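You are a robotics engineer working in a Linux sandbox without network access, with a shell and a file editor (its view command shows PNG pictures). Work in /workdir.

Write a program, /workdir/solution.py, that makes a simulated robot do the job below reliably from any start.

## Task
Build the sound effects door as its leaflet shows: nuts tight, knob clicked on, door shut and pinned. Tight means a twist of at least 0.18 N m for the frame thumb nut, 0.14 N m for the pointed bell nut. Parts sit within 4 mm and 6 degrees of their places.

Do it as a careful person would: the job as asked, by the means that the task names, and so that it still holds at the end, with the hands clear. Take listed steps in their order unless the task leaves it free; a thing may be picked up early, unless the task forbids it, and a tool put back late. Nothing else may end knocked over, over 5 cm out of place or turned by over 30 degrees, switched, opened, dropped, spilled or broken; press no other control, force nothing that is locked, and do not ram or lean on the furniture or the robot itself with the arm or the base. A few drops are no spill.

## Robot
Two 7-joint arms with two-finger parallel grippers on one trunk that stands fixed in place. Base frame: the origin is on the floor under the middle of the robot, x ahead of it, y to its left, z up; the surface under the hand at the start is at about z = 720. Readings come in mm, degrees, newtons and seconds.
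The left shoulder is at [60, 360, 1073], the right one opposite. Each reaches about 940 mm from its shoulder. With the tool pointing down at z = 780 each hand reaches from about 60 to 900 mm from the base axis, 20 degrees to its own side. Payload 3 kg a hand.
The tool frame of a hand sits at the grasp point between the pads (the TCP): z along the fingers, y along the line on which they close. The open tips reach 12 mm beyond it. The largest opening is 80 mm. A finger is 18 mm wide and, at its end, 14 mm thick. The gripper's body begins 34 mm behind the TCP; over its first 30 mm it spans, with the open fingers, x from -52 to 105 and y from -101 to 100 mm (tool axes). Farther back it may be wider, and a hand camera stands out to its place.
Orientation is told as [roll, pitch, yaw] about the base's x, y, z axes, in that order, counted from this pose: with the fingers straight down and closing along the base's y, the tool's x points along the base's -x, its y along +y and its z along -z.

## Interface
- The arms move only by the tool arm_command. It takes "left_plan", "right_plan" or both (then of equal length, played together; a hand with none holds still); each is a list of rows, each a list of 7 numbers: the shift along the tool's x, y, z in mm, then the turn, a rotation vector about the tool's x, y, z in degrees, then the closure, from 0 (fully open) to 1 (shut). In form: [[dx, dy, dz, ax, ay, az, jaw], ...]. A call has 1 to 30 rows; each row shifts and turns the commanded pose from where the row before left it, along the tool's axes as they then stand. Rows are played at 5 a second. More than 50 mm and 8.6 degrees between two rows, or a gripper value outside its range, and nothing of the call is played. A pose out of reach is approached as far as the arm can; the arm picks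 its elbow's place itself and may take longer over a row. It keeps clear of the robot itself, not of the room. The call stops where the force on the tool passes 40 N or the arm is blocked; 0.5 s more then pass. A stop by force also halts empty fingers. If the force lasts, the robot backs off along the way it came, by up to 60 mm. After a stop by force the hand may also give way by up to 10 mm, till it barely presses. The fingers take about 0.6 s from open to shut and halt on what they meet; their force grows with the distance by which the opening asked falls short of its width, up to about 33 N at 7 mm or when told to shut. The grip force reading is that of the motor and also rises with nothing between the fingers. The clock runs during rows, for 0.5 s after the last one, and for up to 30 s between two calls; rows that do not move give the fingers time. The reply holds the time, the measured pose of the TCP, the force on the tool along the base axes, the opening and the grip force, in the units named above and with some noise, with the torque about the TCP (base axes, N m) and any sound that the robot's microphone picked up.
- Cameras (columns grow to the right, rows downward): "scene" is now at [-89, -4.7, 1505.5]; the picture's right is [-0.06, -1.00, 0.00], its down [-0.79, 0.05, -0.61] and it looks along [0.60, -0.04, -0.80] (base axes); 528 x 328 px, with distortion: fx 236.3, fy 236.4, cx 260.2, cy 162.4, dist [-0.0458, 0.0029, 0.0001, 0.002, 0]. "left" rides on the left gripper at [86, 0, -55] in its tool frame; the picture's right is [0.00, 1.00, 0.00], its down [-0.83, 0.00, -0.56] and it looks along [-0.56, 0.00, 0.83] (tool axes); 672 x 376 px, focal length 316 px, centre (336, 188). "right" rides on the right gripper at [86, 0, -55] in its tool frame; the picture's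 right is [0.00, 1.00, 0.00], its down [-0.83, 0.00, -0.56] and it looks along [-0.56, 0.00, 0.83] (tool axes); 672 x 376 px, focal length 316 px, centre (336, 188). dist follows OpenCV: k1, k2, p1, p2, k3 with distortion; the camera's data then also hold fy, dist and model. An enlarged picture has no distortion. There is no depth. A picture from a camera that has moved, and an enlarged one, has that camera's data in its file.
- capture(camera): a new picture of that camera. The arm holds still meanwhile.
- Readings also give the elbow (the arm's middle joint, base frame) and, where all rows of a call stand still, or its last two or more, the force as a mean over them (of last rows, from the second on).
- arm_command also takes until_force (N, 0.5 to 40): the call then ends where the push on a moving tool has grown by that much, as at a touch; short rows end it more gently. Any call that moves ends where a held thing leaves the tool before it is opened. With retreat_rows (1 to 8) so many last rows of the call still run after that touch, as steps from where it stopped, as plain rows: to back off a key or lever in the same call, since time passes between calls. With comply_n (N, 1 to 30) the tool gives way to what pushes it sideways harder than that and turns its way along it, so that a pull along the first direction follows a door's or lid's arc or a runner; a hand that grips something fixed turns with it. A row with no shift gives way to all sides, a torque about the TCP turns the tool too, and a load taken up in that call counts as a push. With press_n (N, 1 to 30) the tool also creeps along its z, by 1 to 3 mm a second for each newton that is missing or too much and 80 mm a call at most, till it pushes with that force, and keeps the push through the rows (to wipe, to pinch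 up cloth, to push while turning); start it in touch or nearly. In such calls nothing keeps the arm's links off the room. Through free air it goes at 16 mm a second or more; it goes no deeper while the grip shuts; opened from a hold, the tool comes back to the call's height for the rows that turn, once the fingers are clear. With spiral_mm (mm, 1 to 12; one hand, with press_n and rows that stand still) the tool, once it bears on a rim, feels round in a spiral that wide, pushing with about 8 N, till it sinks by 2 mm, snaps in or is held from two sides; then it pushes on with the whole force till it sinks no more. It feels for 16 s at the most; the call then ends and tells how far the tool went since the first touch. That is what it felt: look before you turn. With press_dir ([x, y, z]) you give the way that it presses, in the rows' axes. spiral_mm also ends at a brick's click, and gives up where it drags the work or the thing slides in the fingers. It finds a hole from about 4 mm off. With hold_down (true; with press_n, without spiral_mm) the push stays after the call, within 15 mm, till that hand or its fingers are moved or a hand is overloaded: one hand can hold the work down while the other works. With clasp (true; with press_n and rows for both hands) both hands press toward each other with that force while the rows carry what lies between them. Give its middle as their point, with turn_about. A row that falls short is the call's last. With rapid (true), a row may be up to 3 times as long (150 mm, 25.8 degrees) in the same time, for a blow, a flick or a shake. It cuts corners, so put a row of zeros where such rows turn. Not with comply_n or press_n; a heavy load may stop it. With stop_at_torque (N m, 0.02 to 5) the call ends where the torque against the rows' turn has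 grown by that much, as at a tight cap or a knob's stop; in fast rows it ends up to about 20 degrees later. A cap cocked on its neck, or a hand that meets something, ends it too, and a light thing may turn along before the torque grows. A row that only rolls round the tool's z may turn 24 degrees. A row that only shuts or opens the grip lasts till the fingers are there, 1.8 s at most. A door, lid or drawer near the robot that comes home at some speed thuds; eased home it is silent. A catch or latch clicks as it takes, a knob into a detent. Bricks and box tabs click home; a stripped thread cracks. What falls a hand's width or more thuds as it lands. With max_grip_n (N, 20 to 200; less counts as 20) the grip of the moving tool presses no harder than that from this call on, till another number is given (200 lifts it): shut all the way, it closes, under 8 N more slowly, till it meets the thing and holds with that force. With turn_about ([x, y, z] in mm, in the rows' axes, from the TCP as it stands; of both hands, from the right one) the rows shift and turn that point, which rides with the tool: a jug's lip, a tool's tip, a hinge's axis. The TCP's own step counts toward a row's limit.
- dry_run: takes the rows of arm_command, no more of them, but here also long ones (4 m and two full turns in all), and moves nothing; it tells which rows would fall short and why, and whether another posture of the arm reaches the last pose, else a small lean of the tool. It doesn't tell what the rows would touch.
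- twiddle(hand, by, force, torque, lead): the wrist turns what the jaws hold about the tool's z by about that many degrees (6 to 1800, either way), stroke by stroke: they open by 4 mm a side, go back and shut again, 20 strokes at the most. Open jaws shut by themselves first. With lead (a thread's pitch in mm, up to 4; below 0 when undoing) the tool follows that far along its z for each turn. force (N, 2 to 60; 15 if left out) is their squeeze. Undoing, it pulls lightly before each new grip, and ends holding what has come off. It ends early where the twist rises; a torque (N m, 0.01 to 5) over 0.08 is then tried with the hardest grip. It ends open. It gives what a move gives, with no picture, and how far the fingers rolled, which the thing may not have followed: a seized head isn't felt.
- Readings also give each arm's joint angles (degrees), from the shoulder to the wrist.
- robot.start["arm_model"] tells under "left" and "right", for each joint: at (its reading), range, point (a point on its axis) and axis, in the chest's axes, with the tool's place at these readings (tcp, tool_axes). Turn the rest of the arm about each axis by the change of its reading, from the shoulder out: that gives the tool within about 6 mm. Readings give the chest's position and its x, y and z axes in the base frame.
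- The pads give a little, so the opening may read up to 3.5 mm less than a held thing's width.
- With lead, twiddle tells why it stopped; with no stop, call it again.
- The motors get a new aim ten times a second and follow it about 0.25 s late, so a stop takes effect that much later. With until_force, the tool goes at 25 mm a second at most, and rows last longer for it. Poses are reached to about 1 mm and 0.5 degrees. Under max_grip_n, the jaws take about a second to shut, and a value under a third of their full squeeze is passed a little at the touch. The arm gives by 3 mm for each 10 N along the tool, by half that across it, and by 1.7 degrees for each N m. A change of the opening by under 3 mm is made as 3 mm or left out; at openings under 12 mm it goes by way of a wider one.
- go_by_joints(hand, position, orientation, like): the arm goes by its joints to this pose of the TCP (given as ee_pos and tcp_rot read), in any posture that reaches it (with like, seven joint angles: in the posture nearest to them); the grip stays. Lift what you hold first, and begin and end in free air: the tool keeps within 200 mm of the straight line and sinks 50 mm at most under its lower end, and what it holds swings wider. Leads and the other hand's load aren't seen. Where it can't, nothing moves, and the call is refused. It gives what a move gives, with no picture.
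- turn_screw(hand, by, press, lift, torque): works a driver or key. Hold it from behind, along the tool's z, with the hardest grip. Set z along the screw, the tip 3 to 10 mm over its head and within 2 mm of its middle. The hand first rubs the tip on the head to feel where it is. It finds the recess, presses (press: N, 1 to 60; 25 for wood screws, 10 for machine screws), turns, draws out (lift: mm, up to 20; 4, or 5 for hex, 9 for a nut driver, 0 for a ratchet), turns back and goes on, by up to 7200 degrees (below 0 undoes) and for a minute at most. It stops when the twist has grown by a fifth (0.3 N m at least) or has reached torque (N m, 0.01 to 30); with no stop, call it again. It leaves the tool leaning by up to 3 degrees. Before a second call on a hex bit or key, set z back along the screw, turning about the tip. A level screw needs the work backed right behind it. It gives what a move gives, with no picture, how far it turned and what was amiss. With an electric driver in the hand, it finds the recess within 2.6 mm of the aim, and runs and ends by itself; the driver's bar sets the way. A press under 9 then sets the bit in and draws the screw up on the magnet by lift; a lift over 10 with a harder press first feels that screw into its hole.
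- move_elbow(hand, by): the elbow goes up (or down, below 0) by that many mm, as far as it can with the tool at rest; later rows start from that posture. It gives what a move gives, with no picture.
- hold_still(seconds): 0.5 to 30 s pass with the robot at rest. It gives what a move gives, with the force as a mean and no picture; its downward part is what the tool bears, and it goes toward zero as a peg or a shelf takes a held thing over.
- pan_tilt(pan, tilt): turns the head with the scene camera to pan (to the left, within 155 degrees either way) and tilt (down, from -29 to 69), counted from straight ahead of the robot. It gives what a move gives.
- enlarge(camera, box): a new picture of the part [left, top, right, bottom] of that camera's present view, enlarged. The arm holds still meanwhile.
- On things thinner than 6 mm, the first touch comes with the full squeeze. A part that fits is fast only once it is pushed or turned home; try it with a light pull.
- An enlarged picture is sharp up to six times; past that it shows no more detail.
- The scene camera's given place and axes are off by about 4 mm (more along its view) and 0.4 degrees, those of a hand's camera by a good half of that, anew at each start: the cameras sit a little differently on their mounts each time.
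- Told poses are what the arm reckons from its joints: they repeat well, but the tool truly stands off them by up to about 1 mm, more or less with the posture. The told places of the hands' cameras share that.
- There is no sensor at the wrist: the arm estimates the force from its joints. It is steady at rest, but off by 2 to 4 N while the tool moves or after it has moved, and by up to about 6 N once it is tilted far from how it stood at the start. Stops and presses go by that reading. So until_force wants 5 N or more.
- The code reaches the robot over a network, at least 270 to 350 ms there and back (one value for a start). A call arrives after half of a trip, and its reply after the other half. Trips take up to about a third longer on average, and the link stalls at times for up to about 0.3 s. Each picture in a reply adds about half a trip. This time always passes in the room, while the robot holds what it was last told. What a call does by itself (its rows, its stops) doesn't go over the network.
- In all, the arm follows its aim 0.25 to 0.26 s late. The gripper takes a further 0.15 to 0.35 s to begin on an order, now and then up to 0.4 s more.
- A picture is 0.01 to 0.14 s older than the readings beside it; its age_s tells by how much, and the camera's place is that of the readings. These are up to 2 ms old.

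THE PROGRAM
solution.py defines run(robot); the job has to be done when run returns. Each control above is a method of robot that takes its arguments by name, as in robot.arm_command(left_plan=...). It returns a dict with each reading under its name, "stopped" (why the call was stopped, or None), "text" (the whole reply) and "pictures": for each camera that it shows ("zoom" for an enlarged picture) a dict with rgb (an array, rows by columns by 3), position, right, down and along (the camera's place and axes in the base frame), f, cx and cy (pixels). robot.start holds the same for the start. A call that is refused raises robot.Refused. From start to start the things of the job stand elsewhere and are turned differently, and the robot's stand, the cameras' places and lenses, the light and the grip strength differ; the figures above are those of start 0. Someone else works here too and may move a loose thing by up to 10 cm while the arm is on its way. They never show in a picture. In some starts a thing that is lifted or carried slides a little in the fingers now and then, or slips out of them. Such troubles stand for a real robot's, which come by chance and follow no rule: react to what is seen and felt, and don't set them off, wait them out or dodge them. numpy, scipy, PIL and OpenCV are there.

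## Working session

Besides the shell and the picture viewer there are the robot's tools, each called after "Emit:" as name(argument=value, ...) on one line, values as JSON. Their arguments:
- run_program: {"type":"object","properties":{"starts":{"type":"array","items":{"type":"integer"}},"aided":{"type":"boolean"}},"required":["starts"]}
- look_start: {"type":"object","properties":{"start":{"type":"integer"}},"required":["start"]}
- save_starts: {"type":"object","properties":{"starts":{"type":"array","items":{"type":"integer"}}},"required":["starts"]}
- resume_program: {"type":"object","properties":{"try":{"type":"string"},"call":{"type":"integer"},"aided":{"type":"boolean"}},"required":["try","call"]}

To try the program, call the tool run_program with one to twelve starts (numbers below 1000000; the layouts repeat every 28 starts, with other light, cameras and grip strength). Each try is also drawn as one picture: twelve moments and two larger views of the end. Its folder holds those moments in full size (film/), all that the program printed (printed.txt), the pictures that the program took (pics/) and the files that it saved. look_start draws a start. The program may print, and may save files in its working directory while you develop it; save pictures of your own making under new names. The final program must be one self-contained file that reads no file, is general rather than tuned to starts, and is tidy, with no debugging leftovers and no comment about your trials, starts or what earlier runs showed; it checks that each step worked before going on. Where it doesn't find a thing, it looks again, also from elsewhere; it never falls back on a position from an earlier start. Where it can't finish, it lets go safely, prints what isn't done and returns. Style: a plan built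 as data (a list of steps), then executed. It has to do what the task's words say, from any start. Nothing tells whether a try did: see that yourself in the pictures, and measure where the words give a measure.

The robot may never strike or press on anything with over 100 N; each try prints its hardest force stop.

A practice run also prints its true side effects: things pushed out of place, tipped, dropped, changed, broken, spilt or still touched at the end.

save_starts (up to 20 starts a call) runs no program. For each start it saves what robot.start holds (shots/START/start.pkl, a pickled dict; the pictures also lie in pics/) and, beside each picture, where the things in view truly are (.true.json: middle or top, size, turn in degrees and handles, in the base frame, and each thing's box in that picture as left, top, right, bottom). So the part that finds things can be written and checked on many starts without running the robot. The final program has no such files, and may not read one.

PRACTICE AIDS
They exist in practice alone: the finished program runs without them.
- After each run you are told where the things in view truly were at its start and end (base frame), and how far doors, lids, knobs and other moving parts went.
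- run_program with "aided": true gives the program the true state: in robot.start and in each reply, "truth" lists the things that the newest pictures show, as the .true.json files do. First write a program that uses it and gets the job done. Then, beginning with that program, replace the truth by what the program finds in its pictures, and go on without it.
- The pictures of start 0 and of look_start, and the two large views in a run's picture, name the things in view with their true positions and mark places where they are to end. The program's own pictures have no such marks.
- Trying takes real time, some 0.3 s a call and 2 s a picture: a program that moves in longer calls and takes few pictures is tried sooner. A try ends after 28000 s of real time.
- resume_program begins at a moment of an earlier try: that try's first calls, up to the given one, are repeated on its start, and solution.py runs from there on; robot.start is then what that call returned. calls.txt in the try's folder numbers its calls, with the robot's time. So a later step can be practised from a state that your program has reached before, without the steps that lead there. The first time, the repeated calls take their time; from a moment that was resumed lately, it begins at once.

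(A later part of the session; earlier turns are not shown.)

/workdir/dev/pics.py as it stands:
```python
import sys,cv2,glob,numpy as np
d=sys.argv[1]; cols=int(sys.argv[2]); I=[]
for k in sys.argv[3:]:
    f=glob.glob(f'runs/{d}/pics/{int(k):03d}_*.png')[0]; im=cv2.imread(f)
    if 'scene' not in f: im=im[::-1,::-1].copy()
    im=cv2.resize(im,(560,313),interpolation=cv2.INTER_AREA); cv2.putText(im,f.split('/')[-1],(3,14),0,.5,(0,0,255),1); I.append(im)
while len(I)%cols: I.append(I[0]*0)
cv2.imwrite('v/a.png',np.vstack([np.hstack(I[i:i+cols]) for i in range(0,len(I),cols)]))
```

Emit:
run_program(starts=[198,199,200,201,202,203,206,207,208,209,210,218])

```text
start 198: the program ran to its end; ended at 1591 s after 501 calls; force stops 0; side effects: none; picture: runs/075_start198/film.png
truly, at the start (base frame, mm): door plinth middle [676.0, 172.0, 740.0], turned -139.0 degrees; hinge post middle [818.0, 292.0, 741.0], turned -136.0 degrees; latch post middle [471.0, 48.0, 745.0], turned -141.0 degrees; small door middle [690.0, -22.0, 806.0], turned -120.0 degrees; lintel middle [520.0, 107.0, 746.0], turned -47.0 degrees; bell dome middle [660.0, 386.0, 729.0], turned 117.0 degrees; locking pin middle [749.0, 460.0, 727.0], turned 83.0 degrees; china door knob middle [861.0, 417.0, 733.0], turned -129.0 degrees; frame thumb nut middle [607.0, 272.0, 727.0], turned -147.0 degrees; frame thumb nut middle [516.0, 188.0, 727.0], turned 16.0 degrees; pointed bell nut middle [413.0, 16.0, 731.0], turned -113.0 degrees; slotted door rest middle [700.0, -27.0, 732.0], turned -120.0 degrees; door leaflet middle [851.0, -121.0, 853.0], turned -129.0 degrees; pin block middle [824.0, 152.0, 735.0], turned -135.0 degrees
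truly, at the end (base frame, mm): door plinth middle [676.0, 171.0, 740.0], turned -139.0 degrees; hinge post middle [734.0, 211.0, 842.0], turned -138.0 degrees; latch post middle [630.0, 124.0, 841.0], turned -139.0 degrees; small door middle [672.0, 173.0, 842.0], turned -139.0 degrees; lintel middle [687.0, 160.0, 951.0], turned 42.0 degrees; bell dome middle [688.0, 160.0, 957.0], turned 179.0 degrees; locking pin middle [618.0, 138.0, 859.0], turned 37.0 degrees; china door knob middle [643.0, 163.0, 821.0], turned 41.0 degrees; frame thumb nut middle [634.0, 113.0, 950.0], turned -59.0 degrees; frame thumb nut middle [738.0, 206.0, 950.0], turned 57.0 degrees; pointed bell nut middle [687.0, 160.0, 978.0], turned -69.0 degrees
The door is built, shut and pinned.

start 199: the program ran to its end; ended at 1732 s after 552 calls; force stops 0; side effects: none; picture: runs/075_start199/film.png
truly, at the start (base frame, mm): door plinth middle [608.0, 166.0, 740.0], turned -139.0 degrees; hinge post middle [772.0, 263.0, 741.0], turned -128.0 degrees; latch post middle [435.0, 28.0, 745.0], turned -139.0 degrees; small door middle [591.0, -83.0, 806.0], turned -131.0 degrees; lintel middle [493.0, 57.0, 746.0], turned -47.0 degrees; bell dome middle [857.0, 386.0, 729.0], turned 61.0 degrees; locking pin middle [723.0, 90.0, 727.0], turned -149.0 degrees; china door knob middle [452.0, 196.0, 733.0], turned 75.0 degrees; frame thumb nut middle [563.0, 293.0, 727.0], turned 149.0 degrees; frame thumb nut middle [760.0, 22.0, 727.0], turned 25.0 degrees; pointed bell nut middle [468.0, 258.0, 731.0], turned -147.0 degrees; door leaflet middle [857.0, -128.0, 853.0], turned -141.0 degrees; slotted door rest middle [600.0, -89.0, 732.0], turned -131.0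 degrees; pin block middle [788.0, 117.0, 735.0], turned -135.0 degrees
truly, at the end (base frame, mm): door plinth middle [608.0, 165.0, 740.0], turned -138.0 degrees; hinge post middle [667.0, 205.0, 842.0], turned -139.0 degrees; latch post middle [563.0, 118.0, 841.0], turned -139.0 degrees; small door middle [604.0, 167.0, 842.0], turned -139.0 degrees; lintel middle [619.0, 154.0, 951.0], turned 42.0 degrees; bell dome middle [619.0, 154.0, 957.0], turned -16.0 degrees; locking pin middle [551.0, 132.0, 859.0], turned 62.0 degrees; china door knob middle [576.0, 157.0, 821.0], turned -139.0 degrees; frame thumb nut middle [566.0, 107.0, 950.0], turned -121.0 degrees; frame thumb nut middle [671.0, 200.0, 950.0], turned -137.0 degrees; pointed bell nut middle [619.0, 154.0, 978.0], turned -136.0 degrees
Trouble with the step 'lay the lintel on the posts': the left arm was stopped: stopped in row 3 (left hand): the held thing left the tool; the commanded pose is now the measured one.
The door is built, shut and pinned.

start 200: the program ran to its end; ended at 1683 s after 532 calls; force stops 0; side effects: none; picture: runs/075_start200/film.png
truly, at the start (base frame, mm): door plinth middle [672.0, 184.0, 740.0], turned -135.0 degrees; hinge post middle [769.0, 331.0, 741.0], turned -134.0 degrees; latch post middle [422.0, 57.0, 745.0], turned -140.0 degrees; small door middle [654.0, 3.0, 806.0], turned -149.0 degrees; lintel middle [461.0, 151.0, 746.0], turned -55.0 degrees; bell dome middle [768.0, 114.0, 729.0], turned -109.0 degrees; locking pin middle [910.0, 258.0, 727.0], turned -161.0 degrees; china door knob middle [658.0, 318.0, 733.0], turned 137.0 degrees; frame thumb nut middle [774.0, 398.0, 727.0], turned 159.0 degrees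; frame thumb nut middle [610.0, 358.0, 727.0], turned -38.0 degrees; pointed bell nut middle [643.0, 432.0, 731.0], turned 158.0 degrees; slotted door rest middle [661.0, -6.0, 732.0], turned -149.0 degrees; pin block middle [824.0, 152.0, 735.0], turned -135.0 degrees; door leaflet middle [969.0, -4.0, 853.0], turned -131.0 degrees
truly, at the end (base frame, mm): door plinth middle [672.0, 184.0, 740.0], turned -135.0 degrees; hinge post middle [728.0, 226.0, 842.0], turned -135.0 degrees; latch post middle [629.0, 134.0, 842.0], turned -135.0 degrees; small door middle [668.0, 184.0, 842.0], turned -135.0 degrees; lintel middle [684.0, 172.0, 951.0], turned 45.0 degrees; bell dome middle [684.0, 172.0, 957.0], turned -99.0 degrees; locking pin middle [616.0, 146.0, 859.0], turned 30.0 degrees; china door knob middle [641.0, 172.0, 821.0], turned 45.0 degrees; frame thumb nut middle [634.0, 123.0, 950.0], turned 19.0 degrees; frame thumb nut middle [732.0, 222.0, 950.0], turned 15.0 degrees; pointed bell nut middle [684.0, 172.0, 978.0], turned 137.0 degrees
Trouble with the step 'put the dome on': the left hand has not got the dome.
The door is built, shut and pinned.

start 201: the program ran to its end; ended at 1980 s after 684 calls; force stops 0; side effects: none; picture: runs/075_start201/film.png
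truly, at the start (base frame, mm): door plinth middle [621.0, 153.0, 740.0], turned -142.0 degrees; hinge post middle [731.0, 311.0, 741.0], turned -134.0 degrees; latch post middle [371.0, 22.0, 745.0], turned -127.0 degrees; small door middle [582.0, -65.0, 806.0], turned -136.0 degrees; lintel middle [460.0, 59.0, 746.0], turned 137.0 degrees; bell dome middle [818.0, 335.0, 729.0], turned 37.0 degrees; locking pin middle [739.0, 82.0, 727.0], turned 109.0 degrees; china door knob middle [389.0, 197.0, 733.0], turned 59.0 degrees; frame thumb nut middle [612.0, 309.0, 727.0], turned -79.0 degrees; frame thumb nut middle [500.0, 267.0, 727.0], turned -30.0 degrees; pointed bell nut middle [661.0, 44.0, 731.0], turned 126.0 degrees; slotted door rest middle [590.0, -72.0, 732.0], turned -136.0 degrees; door leaflet middle [866.0, -79.0, 853.0], turned -123.0 degrees
truly, at the end (base frame, mm): door plinth middle [622.0, 152.0, 740.0], turned -142.0 degrees; hinge post middle [683.0, 188.0, 842.0], turned -142.0 degrees; latch post middle [574.0, 108.0, 842.0], turned -142.0 degrees; small door middle [618.0, 154.0, 842.0], turned -142.0 degrees; lintel middle [632.0, 140.0, 951.0], turned -142.0 degrees; bell dome middle [630.0, 136.0, 957.0], turned -61.0 degrees; locking pin middle [563.0, 122.0, 859.0], turned 54.0 degrees; china door knob middle [589.0, 145.0, 821.0], turned 38.0 degrees; frame thumb nut middle [577.0, 97.0, 951.0], turned 24.0 degrees; frame thumb nut middle [687.0, 182.0, 950.0], turned 11.0 degrees; pointed bell nut middle [632.0, 140.0, 978.0], turned -60.0 degrees
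Trouble with the step 'pin the door': the pin is not where it was.
Trouble with the step 'put the dome on': the left arm was stopped: stopped in row 6 (left hand): the held thing left the tool; the commanded pose is now the measured one.
Trouble with the step 'have the dome centred under its nut': the dome has not stayed in its place.
Trouble with the step 'have the dome centred under its nut': the dome has not stayed in its place.
Trouble with the step 'have the dome centred under its nut': the dome has not stayed in its place.
Trouble with the step 'have the dome centred under its nut': the dome has not stayed in its place.
Trouble with the step 'have the dome centred under its nut': the dome has not stayed in its place.
Trouble with the step 'have the dome centred under its nut': the dome has not stayed in its place.
Trouble with the step 'have the dome centred under its nut': the dome has not stayed in its place.
Trouble with the step 'have the dome centred under its nut': the dome has not stayed in its place.
Stopping: the step 'have the dome centred under its nut' is given up.
Not done: have the dome centred under its nut.

start 202: the program ran to its end; ended at 1557 s after 483 calls; force stops 1, the hardest at 40 N; side effects: none; picture: runs/075_start202/film.png
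truly, at the start (base frame, mm): door plinth middle [643.0, 84.0, 740.0], turned -124.0 degrees; hinge post middle [724.0, 227.0, 741.0], turned -135.0 degrees; latch post middle [410.0, -15.0, 745.0], turned -134.0 degrees; small door middle [555.0, -172.0, 806.0], turned -130.0 degrees; lintel middle [476.0, 5.0, 746.0], turned -44.0 degrees; bell dome middle [829.0, 247.0, 729.0], turned -42.0 degrees; locking pin middle [740.0, 333.0, 727.0], turned -102.0 degrees; china door knob middle [563.0, 192.0, 733.0], turned -33.0 degrees; frame thumb nut middle [524.0, 154.0, 727.0], turned -63.0 degrees; frame thumb nut middle [369.0, -103.0, 727.0], turned -72.0 degrees; pointed bell nut middle [429.0, 118.0, 731.0], turned 87.0 degrees; slotted door rest middle [564.0, -178.0, 732.0], turned -130.0 degrees; door leaflet middle [920.0, -115.0, 853.0], turned -123.0 degrees; pin block middle [788.0, 46.0, 735.0], turned -135.0 degrees
truly, at the end (base frame, mm): door plinth middle [644.0, 84.0, 740.0], turned -124.0 degrees; hinge post middle [691.0, 137.0, 842.0], turned -124.0 degrees; latch post middle [612.0, 27.0, 841.0], turned -125.0 degrees; small door middle [640.0, 85.0, 842.0], turned -125.0 degrees; lintel middle [657.0, 75.0, 951.0], turned 56.0 degrees; bell dome middle [657.0, 75.0, 957.0], turned -76.0 degrees; locking pin middle [596.0, 37.0, 859.0], turned 84.0 degrees; china door knob middle [615.0, 67.0, 821.0], turned -125.0 degrees; frame thumb nut middle [618.0, 17.0, 950.0], turned -4.0 degrees; frame thumb nut middle [696.0, 133.0, 950.0], turned 20.0 degrees; pointed bell nut middle [657.0, 75.0, 978.0], turned 74.0 degrees
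The door is built, shut and pinned.

start 203: the program ran to its end; ended at 1641 s after 524 calls; force stops 0; side effects: none; picture: runs/075_start203/film.png
truly, at the start (base frame, mm): door plinth middle [610.0, 106.0, 740.0], turned -129.0 degrees; hinge post middle [712.0, 230.0, 741.0], turned -130.0 degrees; latch post middle [424.0, -43.0, 745.0], turned -139.0 degrees; small door middle [597.0, -156.0, 806.0], turned -118.0 degrees; lintel middle [481.0, -17.0, 746.0], turned -43.0 degrees; bell dome middle [837.0, 286.0, 729.0], turned -133.0 degrees; locking pin middle [719.0, -22.0, 727.0], turned -37.0 degrees; china door knob middle [527.0, 229.0, 733.0], turned 59.0 degrees; frame thumb nut middle [823.0, 102.0, 727.0], turned -120.0 degrees; frame thumb nut middle [443.0, 155.0, 727.0], turned -54.0 degrees; pointed bell nut middle [710.0, -91.0, 731.0], turned -38.0 degrees; slotted door rest middle [608.0, -160.0, 732.0], turned -118.0 degrees; door leaflet middle [897.0, -136.0, 853.0], turned -130.0 degrees; pin block middle [788.0, 46.0, 735.0], turned -135.0 degrees
truly, at the end (base frame, mm): door plinth middle [610.0, 106.0, 740.0], turned -129.0 degrees; hinge post middle [661.0, 154.0, 842.0], turned -129.0 degrees; latch post middle [573.0, 52.0, 842.0], turned -129.0 degrees; small door middle [606.0, 107.0, 842.0], turned -130.0 degrees; lintel middle [622.0, 96.0, 951.0], turned 51.0 degrees; bell dome middle [621.0, 95.0, 957.0], turned -172.0 degrees; china door knob middle [579.0, 92.0, 821.0], turned 50.0 degrees; frame thumb nut middle [666.0, 150.0, 950.0], turned -122.0 degrees; frame thumb nut middle [578.0, 42.0, 950.0], turned 10.0 degrees; pointed bell nut middle [622.0, 96.0, 978.0], turned 36.0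 degrees
The door is built, shut and pinned.

start 206: the program ran to its end; ended at 1943 s after 644 calls; force stops 0; side effects: none; picture: runs/075_start206/film.png
truly, at the start (base frame, mm): door plinth middle [574.0, 0.0, 740.0], turned -124.0 degrees; hinge post middle [700.0, 115.0, 741.0], turned -141.0 degrees; latch post middle [369.0, -181.0, 745.0], turned -126.0 degrees; small door middle [529.0, -283.0, 806.0], turned -132.0 degrees; lintel middle [445.0, -128.0, 746.0], turned -56.0 degrees; bell dome middle [804.0, 162.0, 729.0], turned -108.0 degrees; locking pin middle [792.0, -34.0, 727.0], turned -116.0 degrees; china door knob middle [714.0, -169.0, 733.0], turned 36.0 degrees; frame thumb nut middle [474.0, 133.0, 727.0], turned 169.0 degrees; frame thumb nut middle [676.0, -65.0, 727.0], turned -11.0 degrees; pointed bell nut middle [551.0, 155.0, 731.0], turned -62.0 degrees; slotted door rest middle [538.0, -289.0, 732.0], turned -132.0 degrees; door leaflet middle [882.0, -235.0, 853.0], turned -127.0 degrees; pin block middle [753.0, -60.0, 735.0], turned -135.0 degrees
truly, at the end (base frame, mm): door plinth middle [574.0, 0.0, 740.0], turned -124.0 degrees; hinge post middle [620.0, 52.0, 842.0], turned -124.0 degrees; latch post middle [542.0, -57.0, 842.0], turned -124.0 degrees; small door middle [570.0, 0.0, 842.0], turned -125.0 degrees; lintel middle [588.0, -9.0, 951.0], turned -123.0 degrees; bell dome middle [587.0, -9.0, 957.0], turned -141.0 degrees; locking pin middle [527.0, -48.0, 859.0], turned 32.0 degrees; china door knob middle [545.0, -17.0, 821.0], turned -125.0 degrees; frame thumb nut middle [626.0, 49.0, 950.0], turned -128.0 degrees; frame thumb nut middle [548.0, -67.0, 951.0],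 turned -111.0 degrees; pointed bell nut middle [588.0, -9.0, 978.0], turned 92.0 degrees
Trouble with the step 'click the knob on': the knob is not where it was.
Trouble with the step 'tighten the bell nut': the left arm was stopped: stopped in row 6 (left hand): the held thing left the tool; the commanded pose is now the measured one.
The door is built, shut and pinned.

start 207: the program ran to its end; ended at 2010 s after 633 calls; force stops 0; side effects: none; picture: runs/075_start207/film.png
truly, at the start (base frame, mm): door plinth middle [642.0, 215.0, 740.0], turned -132.0 degrees; hinge post middle [707.0, 372.0, 741.0], turned -139.0 degrees; latch post middle [428.0, 102.0, 745.0], turned -130.0 degrees; small door middle [571.0, -54.0, 806.0], turned -124.0 degrees; lintel middle [489.0, 152.0, 746.0], turned -47.0 degrees; bell dome middle [865.0, 378.0, 729.0], turned -170.0 degrees; locking pin middle [705.0, 529.0, 727.0], turned -134.0 degrees; china door knob middle [705.0, 465.0, 733.0], turned -170.0 degrees; frame thumb nut middle [502.0, 345.0, 727.0], turned -174.0 degrees; frame thumb nut middle [737.0, 144.0, 727.0], turned -3.0 degrees; pointed bell nut middle [614.0, 341.0, 731.0], turned -80.0 degrees; slotted door rest middle [581.0, -59.0, 732.0], turned -124.0 degrees; pin block middle [788.0, 187.0, 735.0], turned -135.0 degrees; door leaflet middle [944.0, 64.0, 853.0], turned -153.0 degrees
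truly, at the end (base frame, mm): door plinth middle [642.0, 215.0, 740.0], turned -132.0 degrees; hinge post middle [696.0, 260.0, 842.0], turned -132.0 degrees; latch post middle [602.0, 163.0, 842.0], turned -133.0 degrees; small door middle [638.0, 216.0, 842.0], turned -133.0 degrees; lintel middle [654.0, 204.0, 951.0], turned 47.0 degrees; bell dome middle [654.0, 204.0, 957.0], turned 149.0 degrees; locking pin middle [589.0, 175.0, 859.0], turned 44.0 degrees; china door knob middle [611.0, 203.0, 821.0], turned -133.0 degrees; frame thumb nut middle [607.0, 152.0, 950.0], turned -144.0 degrees; frame thumb nut middle [701.0, 256.0, 950.0], turned 132.0 degrees; pointed bell nut middle [654.0, 204.0, 978.0], turned -70.0 degrees
Trouble with the step 'stand the latch post in its socket': the latch post is not where it was.
Trouble with the step 'stand the latch post in its socket': the left arm was stopped: stopped in row 6 (left hand): the held thing left the tool; the commanded pose is now the measured one.
Trouble with the step 'shut the door': the door is not shut.
The door is built, shut and pinned.

start 208: the program ran to its end; ended at 2183 s after 645 calls; force stops 0; side effects: none; picture: runs/075_start208/film.png
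truly, at the start (base frame, mm): door plinth middle [738.0, 28.0, 740.0], turned -137.0 degrees; hinge post middle [890.0, 200.0, 741.0], turned -118.0 degrees; latch post middle [506.0, -54.0, 745.0], turned -131.0 degrees; small door middle [689.0, -209.0, 806.0], turned -142.0 degrees; lintel middle [590.0, -46.0, 746.0], turned -41.0 degrees; bell dome middle [841.0, -65.0, 729.0], turned 134.0 degrees; locking pin middle [590.0, 88.0, 727.0], turned 17.0 degrees; china door knob middle [627.0, 155.0, 733.0], turned -9.0 degrees; frame thumb nut middle [747.0, 273.0, 727.0], turned -174.0 degrees; frame thumb nut middle [536.0, -169.0, 727.0], turned -57.0 degrees; pointed bell nut middle [658.0, 113.0, 731.0], turned 29.0 degrees; slotted door rest middle [697.0, -216.0, 732.0], turned -142.0 degrees
truly, at the end (base frame, mm): door plinth middle [738.0, 28.0, 740.0], turned -137.0 degrees; hinge post middle [795.0, 70.0, 842.0], turned -137.0 degrees; latch post middle [694.0, -20.0, 842.0], turned -137.0 degrees; small door middle [734.0, 30.0, 842.0], turned -137.0 degrees; lintel middle [749.0, 17.0, 952.0], turned 44.0 degrees; bell dome middle [749.0, 17.0, 957.0], turned -121.0 degrees; locking pin middle [682.0, -7.0, 859.0], turned 36.0 degrees; china door knob middle [706.0, 19.0, 821.0], turned -137.0 degrees; frame thumb nut middle [698.0, -31.0, 951.0], turned -115.0 degrees; frame thumb nut middle [799.0, 65.0, 951.0], turned -14.0 degrees; pointed bell nut middle [749.0, 17.0, 978.0], turned 63.0 degrees
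Trouble with the step 'hang the door': the door is not where it was.
Trouble with the step 'lay the lintel on the posts': the lintel is not where it was.
Trouble with the step 'tighten the bell nut': the left arm was stopped: stopped in row 4 (left hand): the held thing left the tool; the commanded pose is now the measured one.
The door is built, shut and pinned.

start 209: the program ran to its end; ended at 2013 s after 659 calls; force stops 0; side effects: none; picture: runs/075_start209/film.png
truly, at the start (base frame, mm): door plinth middle [605.0, 102.0, 740.0], turned -156.0 degrees; hinge post middle [698.0, 257.0, 741.0], turned -133.0 degrees; latch post middle [385.0, -38.0, 745.0], turned -137.0 degrees; small door middle [561.0, -169.0, 806.0], turned -131.0 degrees; lintel middle [464.0, -19.0, 746.0], turned -49.0 degrees; bell dome middle [851.0, 95.0, 729.0], turned -31.0 degrees; locking pin middle [808.0, 288.0, 727.0], turned 5.0 degrees; china door knob middle [684.0, -56.0, 733.0], turned -3.0 degrees; frame thumb nut middle [414.0, 120.0, 727.0], turned 23.0 degrees; frame thumb nut middle [494.0, 219.0, 727.0], turned 130.0 degrees; pointed bell nut middle [723.0, -14.0, 731.0], turned 11.0 degrees; door leaflet middle [880.0, -157.0, 853.0], turned -148.0 degrees; slotted door rest middle [571.0, -175.0, 732.0], turned -131.0 degrees; pin block middle [788.0, 46.0, 735.0], turned -135.0 degrees
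truly, at the end (base frame, mm): door plinth middle [605.0, 102.0, 740.0], turned -156.0 degrees; hinge post middle [673.0, 121.0, 842.0], turned -156.0 degrees; latch post middle [547.0, 71.0, 841.0], turned -157.0 degrees; small door middle [602.0, 105.0, 842.0], turned -157.0 degrees; lintel middle [612.0, 87.0, 951.0], turned 24.0 degrees; bell dome middle [612.0, 87.0, 957.0], turned -141.0 degrees; locking pin middle [539.0, 87.0, 859.0], turned -47.0 degrees; china door knob middle [571.0, 104.0, 821.0], turned 23.0 degrees; frame thumb nut middle [675.0, 115.0, 950.0], turned 39.0 degrees; frame thumb nut middle [547.0, 59.0, 950.0], turned -167.0 degrees; pointed bell nut middle [612.0, 87.0, 978.0], turned 62.0 degrees
Trouble with the step 'stand the hinge post in its socket': the left arm was stopped: stopped in row 10 (left hand): the held thing left the tool; the commanded pose is now the measured one.
Trouble with the step 'pin the door': the left hand has not got the pin.
Trouble with the step 'put the dome on': the left arm was stopped: stopped in row 4 (left hand): the held thing left the tool; the commanded pose is now the measured one.
The door is built, shut and pinned.

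start 210: the program ran to its end; ended at 1767 s after 558 calls; force stops 0; side effects: none; picture: runs/075_start210/film.png
truly, at the start (base frame, mm): door plinth middle [622.0, 147.0, 740.0], turned -117.0 degrees; hinge post middle [694.0, 306.0, 741.0], turned -135.0 degrees; latch post middle [426.0, 23.0, 745.0], turned -132.0 degrees; small door middle [578.0, -117.0, 806.0], turned -147.0 degrees; lintel middle [471.0, 56.0, 746.0], turned -46.0 degrees; bell dome middle [862.0, 195.0, 729.0], turned 117.0 degrees; locking pin middle [700.0, 19.0, 727.0], turned 31.0 degrees; china door knob middle [502.0, 242.0, 733.0], turned -60.0 degrees; frame thumb nut middle [560.0, 290.0, 727.0], turned 173.0 degrees; frame thumb nut middle [827.0, 323.0, 727.0], turned -144.0 degrees; pointed bell nut middle [484.0, -114.0, 731.0], turned -103.0 degrees; slotted door rest middle [585.0, -125.0, 732.0], turned -147.0 degrees; pin block middle [788.0, 117.0, 735.0], turned -135.0 degrees
truly, at the end (base frame, mm): door plinth middle [623.0, 146.0, 740.0], turned -117.0 degrees; hinge post middle [663.0, 204.0, 842.0], turned -117.0 degrees; latch post middle [598.0, 86.0, 841.0], turned -117.0 degrees; small door middle [618.0, 147.0, 842.0], turned -118.0 degrees; lintel middle [638.0, 140.0, 951.0], turned 64.0 degrees; bell dome middle [638.0, 139.0, 957.0], turned -179.0 degrees; locking pin middle [581.0, 94.0, 859.0], turned 84.0 degrees; china door knob middle [596.0, 126.0, 821.0], turned -118.0 degrees; frame thumb nut middle [669.0, 201.0, 950.0], turned -118.0 degrees; frame thumb nut middle [605.0, 77.0, 950.0], turned 116.0 degrees; pointed bell nut middle [638.0, 140.0, 978.0], turned -71.0 degrees
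The door is built, shut and pinned.

start 218: the program ran to its end; ended at 1731 s after 533 calls; force stops 0; side effects: none; picture: runs/075_start218/film.png
truly, at the start (base frame, mm): door plinth middle [633.0, 104.0, 740.0], turned -128.0 degrees; hinge post middle [750.0, 261.0, 741.0], turned -151.0 degrees; latch post middle [420.0, -27.0, 745.0], turned -133.0 degrees; small door middle [575.0, -186.0, 806.0], turned -134.0 degrees; lintel middle [506.0, -11.0, 746.0], turned -36.0 degrees; bell dome middle [899.0, 161.0, 729.0], turned -172.0 degrees; locking pin middle [753.0, -18.0, 727.0], turned 117.0 degrees; china door knob middle [438.0, 126.0, 733.0], turned -113.0 degrees; frame thumb nut middle [572.0, 214.0, 727.0], turned 130.0 degrees; frame thumb nut middle [386.0, -74.0, 727.0], turned -32.0 degrees; pointed bell nut middle [700.0, -82.0, 731.0], turned 59.0 degrees; slotted door rest middle [584.0, -192.0, 732.0], turned -134.0 degrees; door leaflet middle [923.0, -67.0, 853.0], turned -133.0 degrees; pin block middle [788.0, 46.0, 735.0], turned -135.0 degrees
truly, at the end (base frame, mm): door plinth middle [633.0, 104.0, 740.0], turned -127.0 degrees; hinge post middle [683.0, 153.0, 842.0], turned -127.0 degrees; latch post middle [598.0, 49.0, 841.0], turned -128.0 degrees; small door middle [629.0, 104.0, 842.0], turned -128.0 degrees; lintel middle [647.0, 94.0, 951.0], turned 53.0 degrees; bell dome middle [647.0, 94.0, 957.0], turned 170.0 degrees; locking pin middle [583.0, 59.0, 859.0], turned 28.0 degrees; china door knob middle [603.0, 89.0, 821.0], turned -128.0 degrees; frame thumb nut middle [604.0, 38.0, 950.0], turned -165.0 degrees; frame thumb nut middle [688.0, 149.0, 950.0], turned 59.0 degrees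; pointed bell nut middle [647.0, 94.0, 978.0], turned -165.0 degrees
The door is built, shut and pinned.
```

```bash
cd /workdir; cmp solution.py sol_clean_m.py && echo same; ls runs/075_start201; ls runs/075_start201/film; grep -n twiddle runs/075_start201/calls.txt | tail -12; tail -150 runs/075_start201/calls.txt | head -5; ls runs/075_start201/pics | wc -l; ls runs/075_start201/pics/*.png | tail -190 | xargs -n1 basename | tr '\n' ' '
```

```text
same
calls.txt
film
film.png
pics
printed.txt
solution.py
00_0s.png
01_61s.png
02_107s.png
03_210s.png
04_314s.png
05_439s.png
06_616s.png
07_846s.png
08_1162s.png
09_1511s.png
10_1778s.png
11_1980s.png
409:409 1109.2 s twiddle
441:441 1220.8 s twiddle
443:443 1263.4 s twiddle
445:445 1306.6 s twiddle
447:447 1360.3 s twiddle
449:449 1374.3 s twiddle
565:565 1630.4 s twiddle
567:567 1680.2 s twiddle
569:569 1722.0 s twiddle
571:571 1755.1 s twiddle
573:573 1777.9 s twiddle
575:575 1791.8 s twiddle
535 1534.8 s capture
536 1535.3 s enlarge
537 1543.1 s arm_command
538 1546.5 s arm_command
539 1552.4 s arm_command
694
371_left.png 372_zoom.png 373_right.png 374_zoom.png 379_left.png 384_left.png 388_left.png 389_right.png 392_left.png 393_zoom.png 394_right.png 395_zoom.png 396_zoom.png 399_right.png 400_zoom.png 401_zoom.png 406_left.png 407_zoom.png 409_zoom.png 410_right.png 411_zoom.png 412_zoom.png 418_left.png 419_zoom.png 424_left.png 425_zoom.png 429_left.png 430_zoom.png 431_right.png 432_zoom.png 435_left.png 436_zoom.png 437_right.png 438_zoom.png 460_left.png 461_zoom.png 462_right.png 464_left.png 465_zoom.png 470_left.png 471_zoom.png 474_left.png 475_zoom.png 476_right.png 477_zoom.png 481_left.png 482_zoom.png 483_right.png 484_zoom.png 503_left.png 504_zoom.png 505_right.png 509_left.png 510_zoom.png 515_left.png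 516_zoom.png 521_zoom.png 522_zoom.png 523_zoom.png 524_zoom.png 525_zoom.png 526_zoom.png 527_zoom.png 528_zoom.png 529_zoom.png 531_zoom.png 532_zoom.png 533_zoom.png 534_zoom.png 535_zoom.png 536_zoom.png 537_zoom.png 538_zoom.png 539_zoom.png 543_left.png 544_zoom.png 549_left.png 550_zoom.png 553_left.png 554_zoom.png 559_left.png 560_zoom.png 568_left.png 569_zoom.png 570_right.png 571_zoom.png 575_left.png 576_zoom.png 577_right.png 578_zoom.png 580_right.png 581_zoom.png 586_left.png 587_zoom.png 588_right.png 589_zoom.png 593_left.png 594_zoom.png 599_left.png 600_zoom.png 603_left.png 604_zoom.png 605_right.png 606_zoom.png 609_left.png 610_zoom.png 611_right.png 612_zoom.png 634_left.png 635_zoom.png 636_right.png 639_left.png 640_zoom.png 643_zoom.png 644_zoom.png 645_zoom.png 646_zoom.png 647_zoom.png 648_zoom.png 649_zoom.png 650_zoom.png 651_zoom.png 653_left.png 654_zoom.png 657_zoom.png 658_zoom.png 659_zoom.png 660_zoom.png 661_zoom.png 662_zoom.png 663_zoom.png 664_zoom.png 665_zoom.png 667_left.png 668_zoom.png 671_zoom.png 672_zoom.png 673_zoom.png 674_zoom.png 675_zoom.png 676_zoom.png 677_zoom.png 678_zoom.png 679_zoom.png 682_left.png 683_zoom.png 686_zoom.png 687_zoom.png 688_zoom.png 689_zoom.png 690_zoom.png 691_zoom.png 692_zoom.png 693_zoom.png 694_zoom.png 696_left.png 697_zoom.png 700_zoom.png 701_zoom.png 702_zoom.png 703_zoom.png 704_zoom.png 705_zoom.png 706_zoom.png 707_zoom.png 708_zoom.png 710_left.png 711_zoom.png 714_zoom.png 715_zoom.png 716_zoom.png 717_zoom.png 718_zoom.png 719_zoom.png 720_zoom.png 721_zoom.png 722_zoom.png 725_right.png 726_zoom.png 729_zoom.png 730_zoom.png 731_zoom.png 732_zoom.png 733_zoom.png 734_zoom.png 735_zoom.png 736_zoom.png 737_zoom.png 739_left.png 740_zoom.png 
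```

```bash
cd /workdir && awk '$1>=470 && $1<=590' runs/075_start201/calls.txt | tr '\n' ';' | sed 's/arm_command/ac/g; s/ s / /g'; echo; cat runs/075_start202/calls.txt | grep -v "arm_command$\|enlarge$\|capture$" | head -40; cat runs/075_start202/printed.txt; cat src/55*
```

```text
470 1419.5 enlarge;471 1420.0 enlarge;472 1420.5 enlarge;473 1421.0 enlarge;474 1421.5 enlarge;475 1421.9 enlarge;476 1422.4 enlarge;477 1422.9 enlarge;478 1423.5 enlarge;479 1426.3 pan_tilt;480 1426.7 enlarge;481 1427.2 enlarge;482 1427.7 enlarge;483 1428.2 enlarge;484 1428.7 enlarge;485 1429.2 enlarge;486 1429.7 enlarge;487 1430.2 enlarge;488 1430.7 enlarge;489 1434.5 ac;490 1441.0 ac;491 1441.4 capture;492 1442.2 enlarge;493 1449.5 ac;494 1453.5 ac;495 1455.0 go_by_joints;496 1456.5 go_by_joints;497 1456.9 capture;498 1457.8 enlarge;499 1461.5 ac;500 1465.5 ac;501 1465.8 capture;502 1466.4 enlarge;503 1470.1 ac;504 1472.8 ac;505 1475.0 ac;506 1478.0 ac;507 1478.3 capture;508 1478.7 enlarge;509 1485.9 ac;510 1491.2 ac;511 1493.1 go_by_joints;512 1500.0 ac;513 1501.0 ac;514 1502.7 go_by_joints;515 1504.4 go_by_joints;516 1504.7 capture;517 1505.2 enlarge;518 1505.7 capture;519 1506.3 enlarge;520 1509.0 ac;521 1511.3 ac;522 1511.7 capture;523 1512.2 enlarge;524 1512.6 capture;525 1513.1 enlarge;526 1519.0 ac;527 1519.4 capture;528 1519.9 enlarge;529 1523.7 ac;530 1528.1 ac;531 1529.6 ac;532 1533.4 ac;533 1533.8 capture;534 1534.3 enlarge;535 1534.8 capture;536 1535.3 enlarge;537 1543.1 ac;538 1546.5 ac;539 1552.4 ac;540 1552.8 capture;541 1553.3 enlarge;542 1557.0 ac;543 1559.3 ac;544 1560.9 ac;545 1564.0 ac;546 1564.5 capture;547 1565.0 enlarge;548 1569.4 ac;549 1575.5 ac;550 1575.9 capture;551 1576.4 enlarge;552 1576.9 capture;553 1577.4 enlarge;554 1580.2 ac;555 1582.5 ac;556 1582.9 capture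;557 1583.4 enlarge;558 1583.9 capture;559 1584.5 enlarge;560 1587.8 ac;561 1590.2 ac;562 1591.8 ac;563 1597.9 ac;564 1598.9 ac;565 1630.4 twiddle;566 1631.4 ac;567 1680.2 twiddle;568 1681.3 ac;569 1722.0 twiddle;570 1723.1 ac;571 1755.1 twiddle;572 1756.1 ac;573 1777.9 twiddle;574 1778.9 ac;575 1791.8 twiddle;576 1793.1 ac;577 1797.0 ac;578 1797.3 capture;579 1797.9 enlarge;580 1798.4 capture;581 1802.4 ac;582 1804.6 ac;583 1805.0 capture;584 1805.6 enlarge;585 1815.4 ac;586 1816.7 pan_tilt;587 1817.0 enlarge;588 1817.5 enlarge;589 1818.0 enlarge;590 1818.5 enlarge;
3 9.0 s pan_tilt
31 89.2 s pan_tilt
55 134.9 s pan_tilt
74 193.8 s go_by_joints
75 195.5 s go_by_joints
76 197.2 s go_by_joints
235 555.7 s go_by_joints
236 557.2 s go_by_joints
280 651.9 s go_by_joints
281 653.4 s go_by_joints
337 793.5 s twiddle
339 834.7 s twiddle
341 875.5 s twiddle
343 918.9 s twiddle
345 933.9 s twiddle
347 948.0 s twiddle
364 990.2 s go_by_joints
365 991.7 s go_by_joints
366 993.1 s go_by_joints
381 1017.7 s go_by_joints
383 1050.0 s twiddle
385 1091.3 s twiddle
387 1133.3 s twiddle
389 1177.4 s twiddle
391 1192.4 s twiddle
393 1206.4 s twiddle
463 1377.3 s twiddle
465 1416.2 s twiddle
467 1455.5 s twiddle
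469 1496.8 s twiddle
471 1519.6 s twiddle
473 1533.2 s twiddle
The door is built, shut and pinned.


# ---------------------------------------------------------------- ways to hold a part

NUT_LEAN = 6


class Grip:
    """A pose of the tool in a part's frame, with the openings on the part and clear of it."""

    def __init__(self, tool, width, cost):
        self.tool, self.width, self.opening, self.cost = tool, width, width + 9, cost
        self.tilt = angle_between(tool[:3, 2], -Z)
        self.fits = True    # whether the part may be fitted in this grip


def holds(point, closing, width, tilts, cost=0.0, untilted=-Z):
    """Pads round a point and closing along a line, with the tool tilted about that line (0 is from the top)."""
    found = []
    for tilt, side in itertools.product(tilts, (1, -1)):
        along, across = apply(turn(closing, tilt), untilted), side * closing
        pads = frame(np.array([np.cross(across, along), across, along]).T, point)
        found.append(Grip(pads @ shift(0, 0, -PAD_MIDDLE), width, cost))
    return found


def tip_drop(tilt):
    """How far the fingertips' lowest corner lies under the middle of the pads."""
    return 8.5 * abs(np.cos(np.radians(tilt))) + 8.75 * abs(np.sin(np.radians(tilt)))


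def upright_holds(width, tips, tilts=(0, 14, 25, 35, 45, 53)):
    """Holds on a round part that keep the fingertips so high over its foot; the last ones reach a little farther."""
    cases = [(0, tilt, tilt / 200) for tilt in tilts] + [(6.5, 45, 1.2)]
    return [grip for back, tilt, cost in cases
            for grip in holds((back, 0, tips + tip_drop(tilt)), Y, width, [tilt], cost)]


def nut_holds(width, tips):
    """A nut can still be turned by a tool that leans a little, if no upright one reaches it."""
    return upright_holds(width, tips) + holds((0, 0, tips + tip_drop(NUT_LEAN)), Y, width, [NUT_LEAN], 2.5)


def post_holds(x, y, width, middle):
    return (holds((x, y, 151), X, width, range(-120, 121, 15))
            + holds((x, y, middle), X, width, (70, 90, 110), 0.1)
            + holds((0, -1, -17), X, 20, (90, 105, 120, 135), 0.4))


def pin_holds():
    found = holds((0, 0, 42), Y, 13.7, (0, 10, 20), 0.1)
    for tilt in (40, 50, 65, 77, 90, 103, 111, 116, 130):
        found += holds((tip_drop(90 - tilt) - 4.8, 0, 35), Y, 13.7, [tilt])
    for tilt in (65, 90, 103, 115):
        found += holds((tip_drop(90 - tilt) - 4.8, 0, 14), Y, 5.9, [tilt], 0.3)
    for tilt in (0, 20, -20, 40, -40):
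        found += holds((tip_drop(tilt) - 4.8, 0, PIN_LENGTH / 2), Z, PIN_LENGTH, [tilt], 0.8, -X)
    return found


HOLDS = {
    "hinge post": post_holds(0, -1, 28, 75),
    "latch post": post_holds(-4.55, 1, 37, 45),
    "door": holds((0, 0, 146), Y, 12, (0, 15, 30, -15, -30)),
    "lintel": [grip for x in (36, -36, 52, -52, 87, -87) for tilt in (0, 20, -20)
               for grip in holds((x, 0, 3 + tip_drop(tilt)), Y, 28, [tilt], abs(x) / 300 + abs(tilt) / 200)],
    "thumb nut": nut_holds(25.5, 3.5),
    "bell nut": nut_holds(21.5, 3.0),
    "dome": upright_holds(50, 2.0),
    "knob": upright_holds(27, 9.0),
    "pin": pin_holds(),
}
SWING_HOLDS = [grip for x, z in ((0, 158), (25, 158), (0, 150))     # high ones keep the palm over the posts' studs
               for grip in holds((x, 0, z), Y, 12, (0, 15, 30, -15, -30))]


PINCHES = {  # where else a part can be pinched: the point, the line of closing and the width
    "hinge post": [((0, 0, z), line, width) for z in (151, 75) for line, width in ((Y, 28), (unit(X - Y), 38.6))],
    "latch post": [(point, line, width) for z in (151, 45)
                   for point, line, width in (((-4.55, 1, z), X, 37), ((0, 0, z), Y, 28))],
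    "door": [(KNUCKLE + (-1.5, 0, 5.5 + low), Z, 11) for low in (0, HINGE_SPACING)] + [(HASP_EYE - 3.5 * Z, Z, 7)],
    "lintel": [((x, 0, 9), line, width) for x in (36, -36, 87, -87) for line, width in ((Y, 28), (Z, LINTEL_HEIGHT))],
    "thumb nut": [((0, 0, 9.6), Y, 25.5), ((0, 0, 7.5), Z, 15)],
    "bell nut": [((0, 0, 8), Y, 21.5), ((0, 0, 11.75), Z, 23.5)],
    "dome": [((0, 0, 4), Y, 50)],
    "knob": [((0, 0, 18), Y, 27), ((0, 0, 13.25), Z, 26.5)],
    "pin": [((0, 0, 33), Y, 13.7)],
}


def fallen_holds(kind):
    """Holds from above for each way in which a part can come to lie, with the fingertips clear of the table."""
    found = []
    for rest, (point, line, width) in itertools.product(RESTS[kind], PINCHES[kind]):
        slope = abs(rest[2, :3] @ line)
        if slope < 0.4 and rest is not LAID_OUT[kind]:
            up = unit(np.cross(np.cross(line, rest[2, :3]), line))
            depth = apply(rest, point)[2] - 2.5 - slope * (width / 2 + 19)
            for tilt in (0, 22, -22, 45, -45):
                pads = point + max(tip_drop(tilt) - depth, -2) * up
                found += holds(pads, line, width, [tilt], 1 + abs(tilt) / 200, -up)
    if kind == "door":
        found += holds((0, 0, 11), Y, 12, (180, 150, 210), 1) + holds((-42, 0, 70), Y, 12, (-90, -120, -60), 1)
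    for grip in found:
        grip.fits = False
    return found


def hands_of(grips, spin=np.eye(4), back=0.0, closed=False):
    tools = spin @ np.array([grip.tool for grip in grips]) @ shift(0, 0, -back)
    return hand_solids(tools, [grip.width if closed else grip.opening for grip in grips])


@functools.cache
def grips_for(kind):
    """All grips on a kind of part in which only the pads touch it; those that bring it up to the camera cost more."""
    grips, room = HOLDS[kind] + fallen_holds(kind), Room(skin(SHAPES[kind].solids, 2.5))
    for grip in grips:
        grip.cost += 2 * (room.tree.query((grip.tool @ LENS)[:3, 3])[0] < 25)
    return [grip for grip, clear in zip(grips, room.clearance(hands_of(grips), table=False)) if clear > 2.5]


@functools.cache
def partners(kind, first):
    """The grips in which a second hand can take a part from the first, with the part's spin between them."""
    stages = (40, False), (0, False), (0, True)
    room = Room(skin([solid for stage in stages for solid in single(hands_of([first], np.eye(4), *stage))], 4.0))
    found = {}
    for spin in [turn(Z, angle) for angle in ((180, 90, 0) if kind in ROUND else (0,))]:
        clear = np.array([room.clearance(hands_of(grips_for(kind), spin, *stage), 8, False) for stage in stages]).T
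        found |= {grip: spin for grip, free in zip(grips_for(kind), clear) if np.all(free > (4, 3.5, 1.9))}
    return found
```

```bash
cd /workdir && python3 dev/pics.py 075_start201 3 576 578 581 587 589 604 606 610 612 635 636 640
```

```text
(no output)
```

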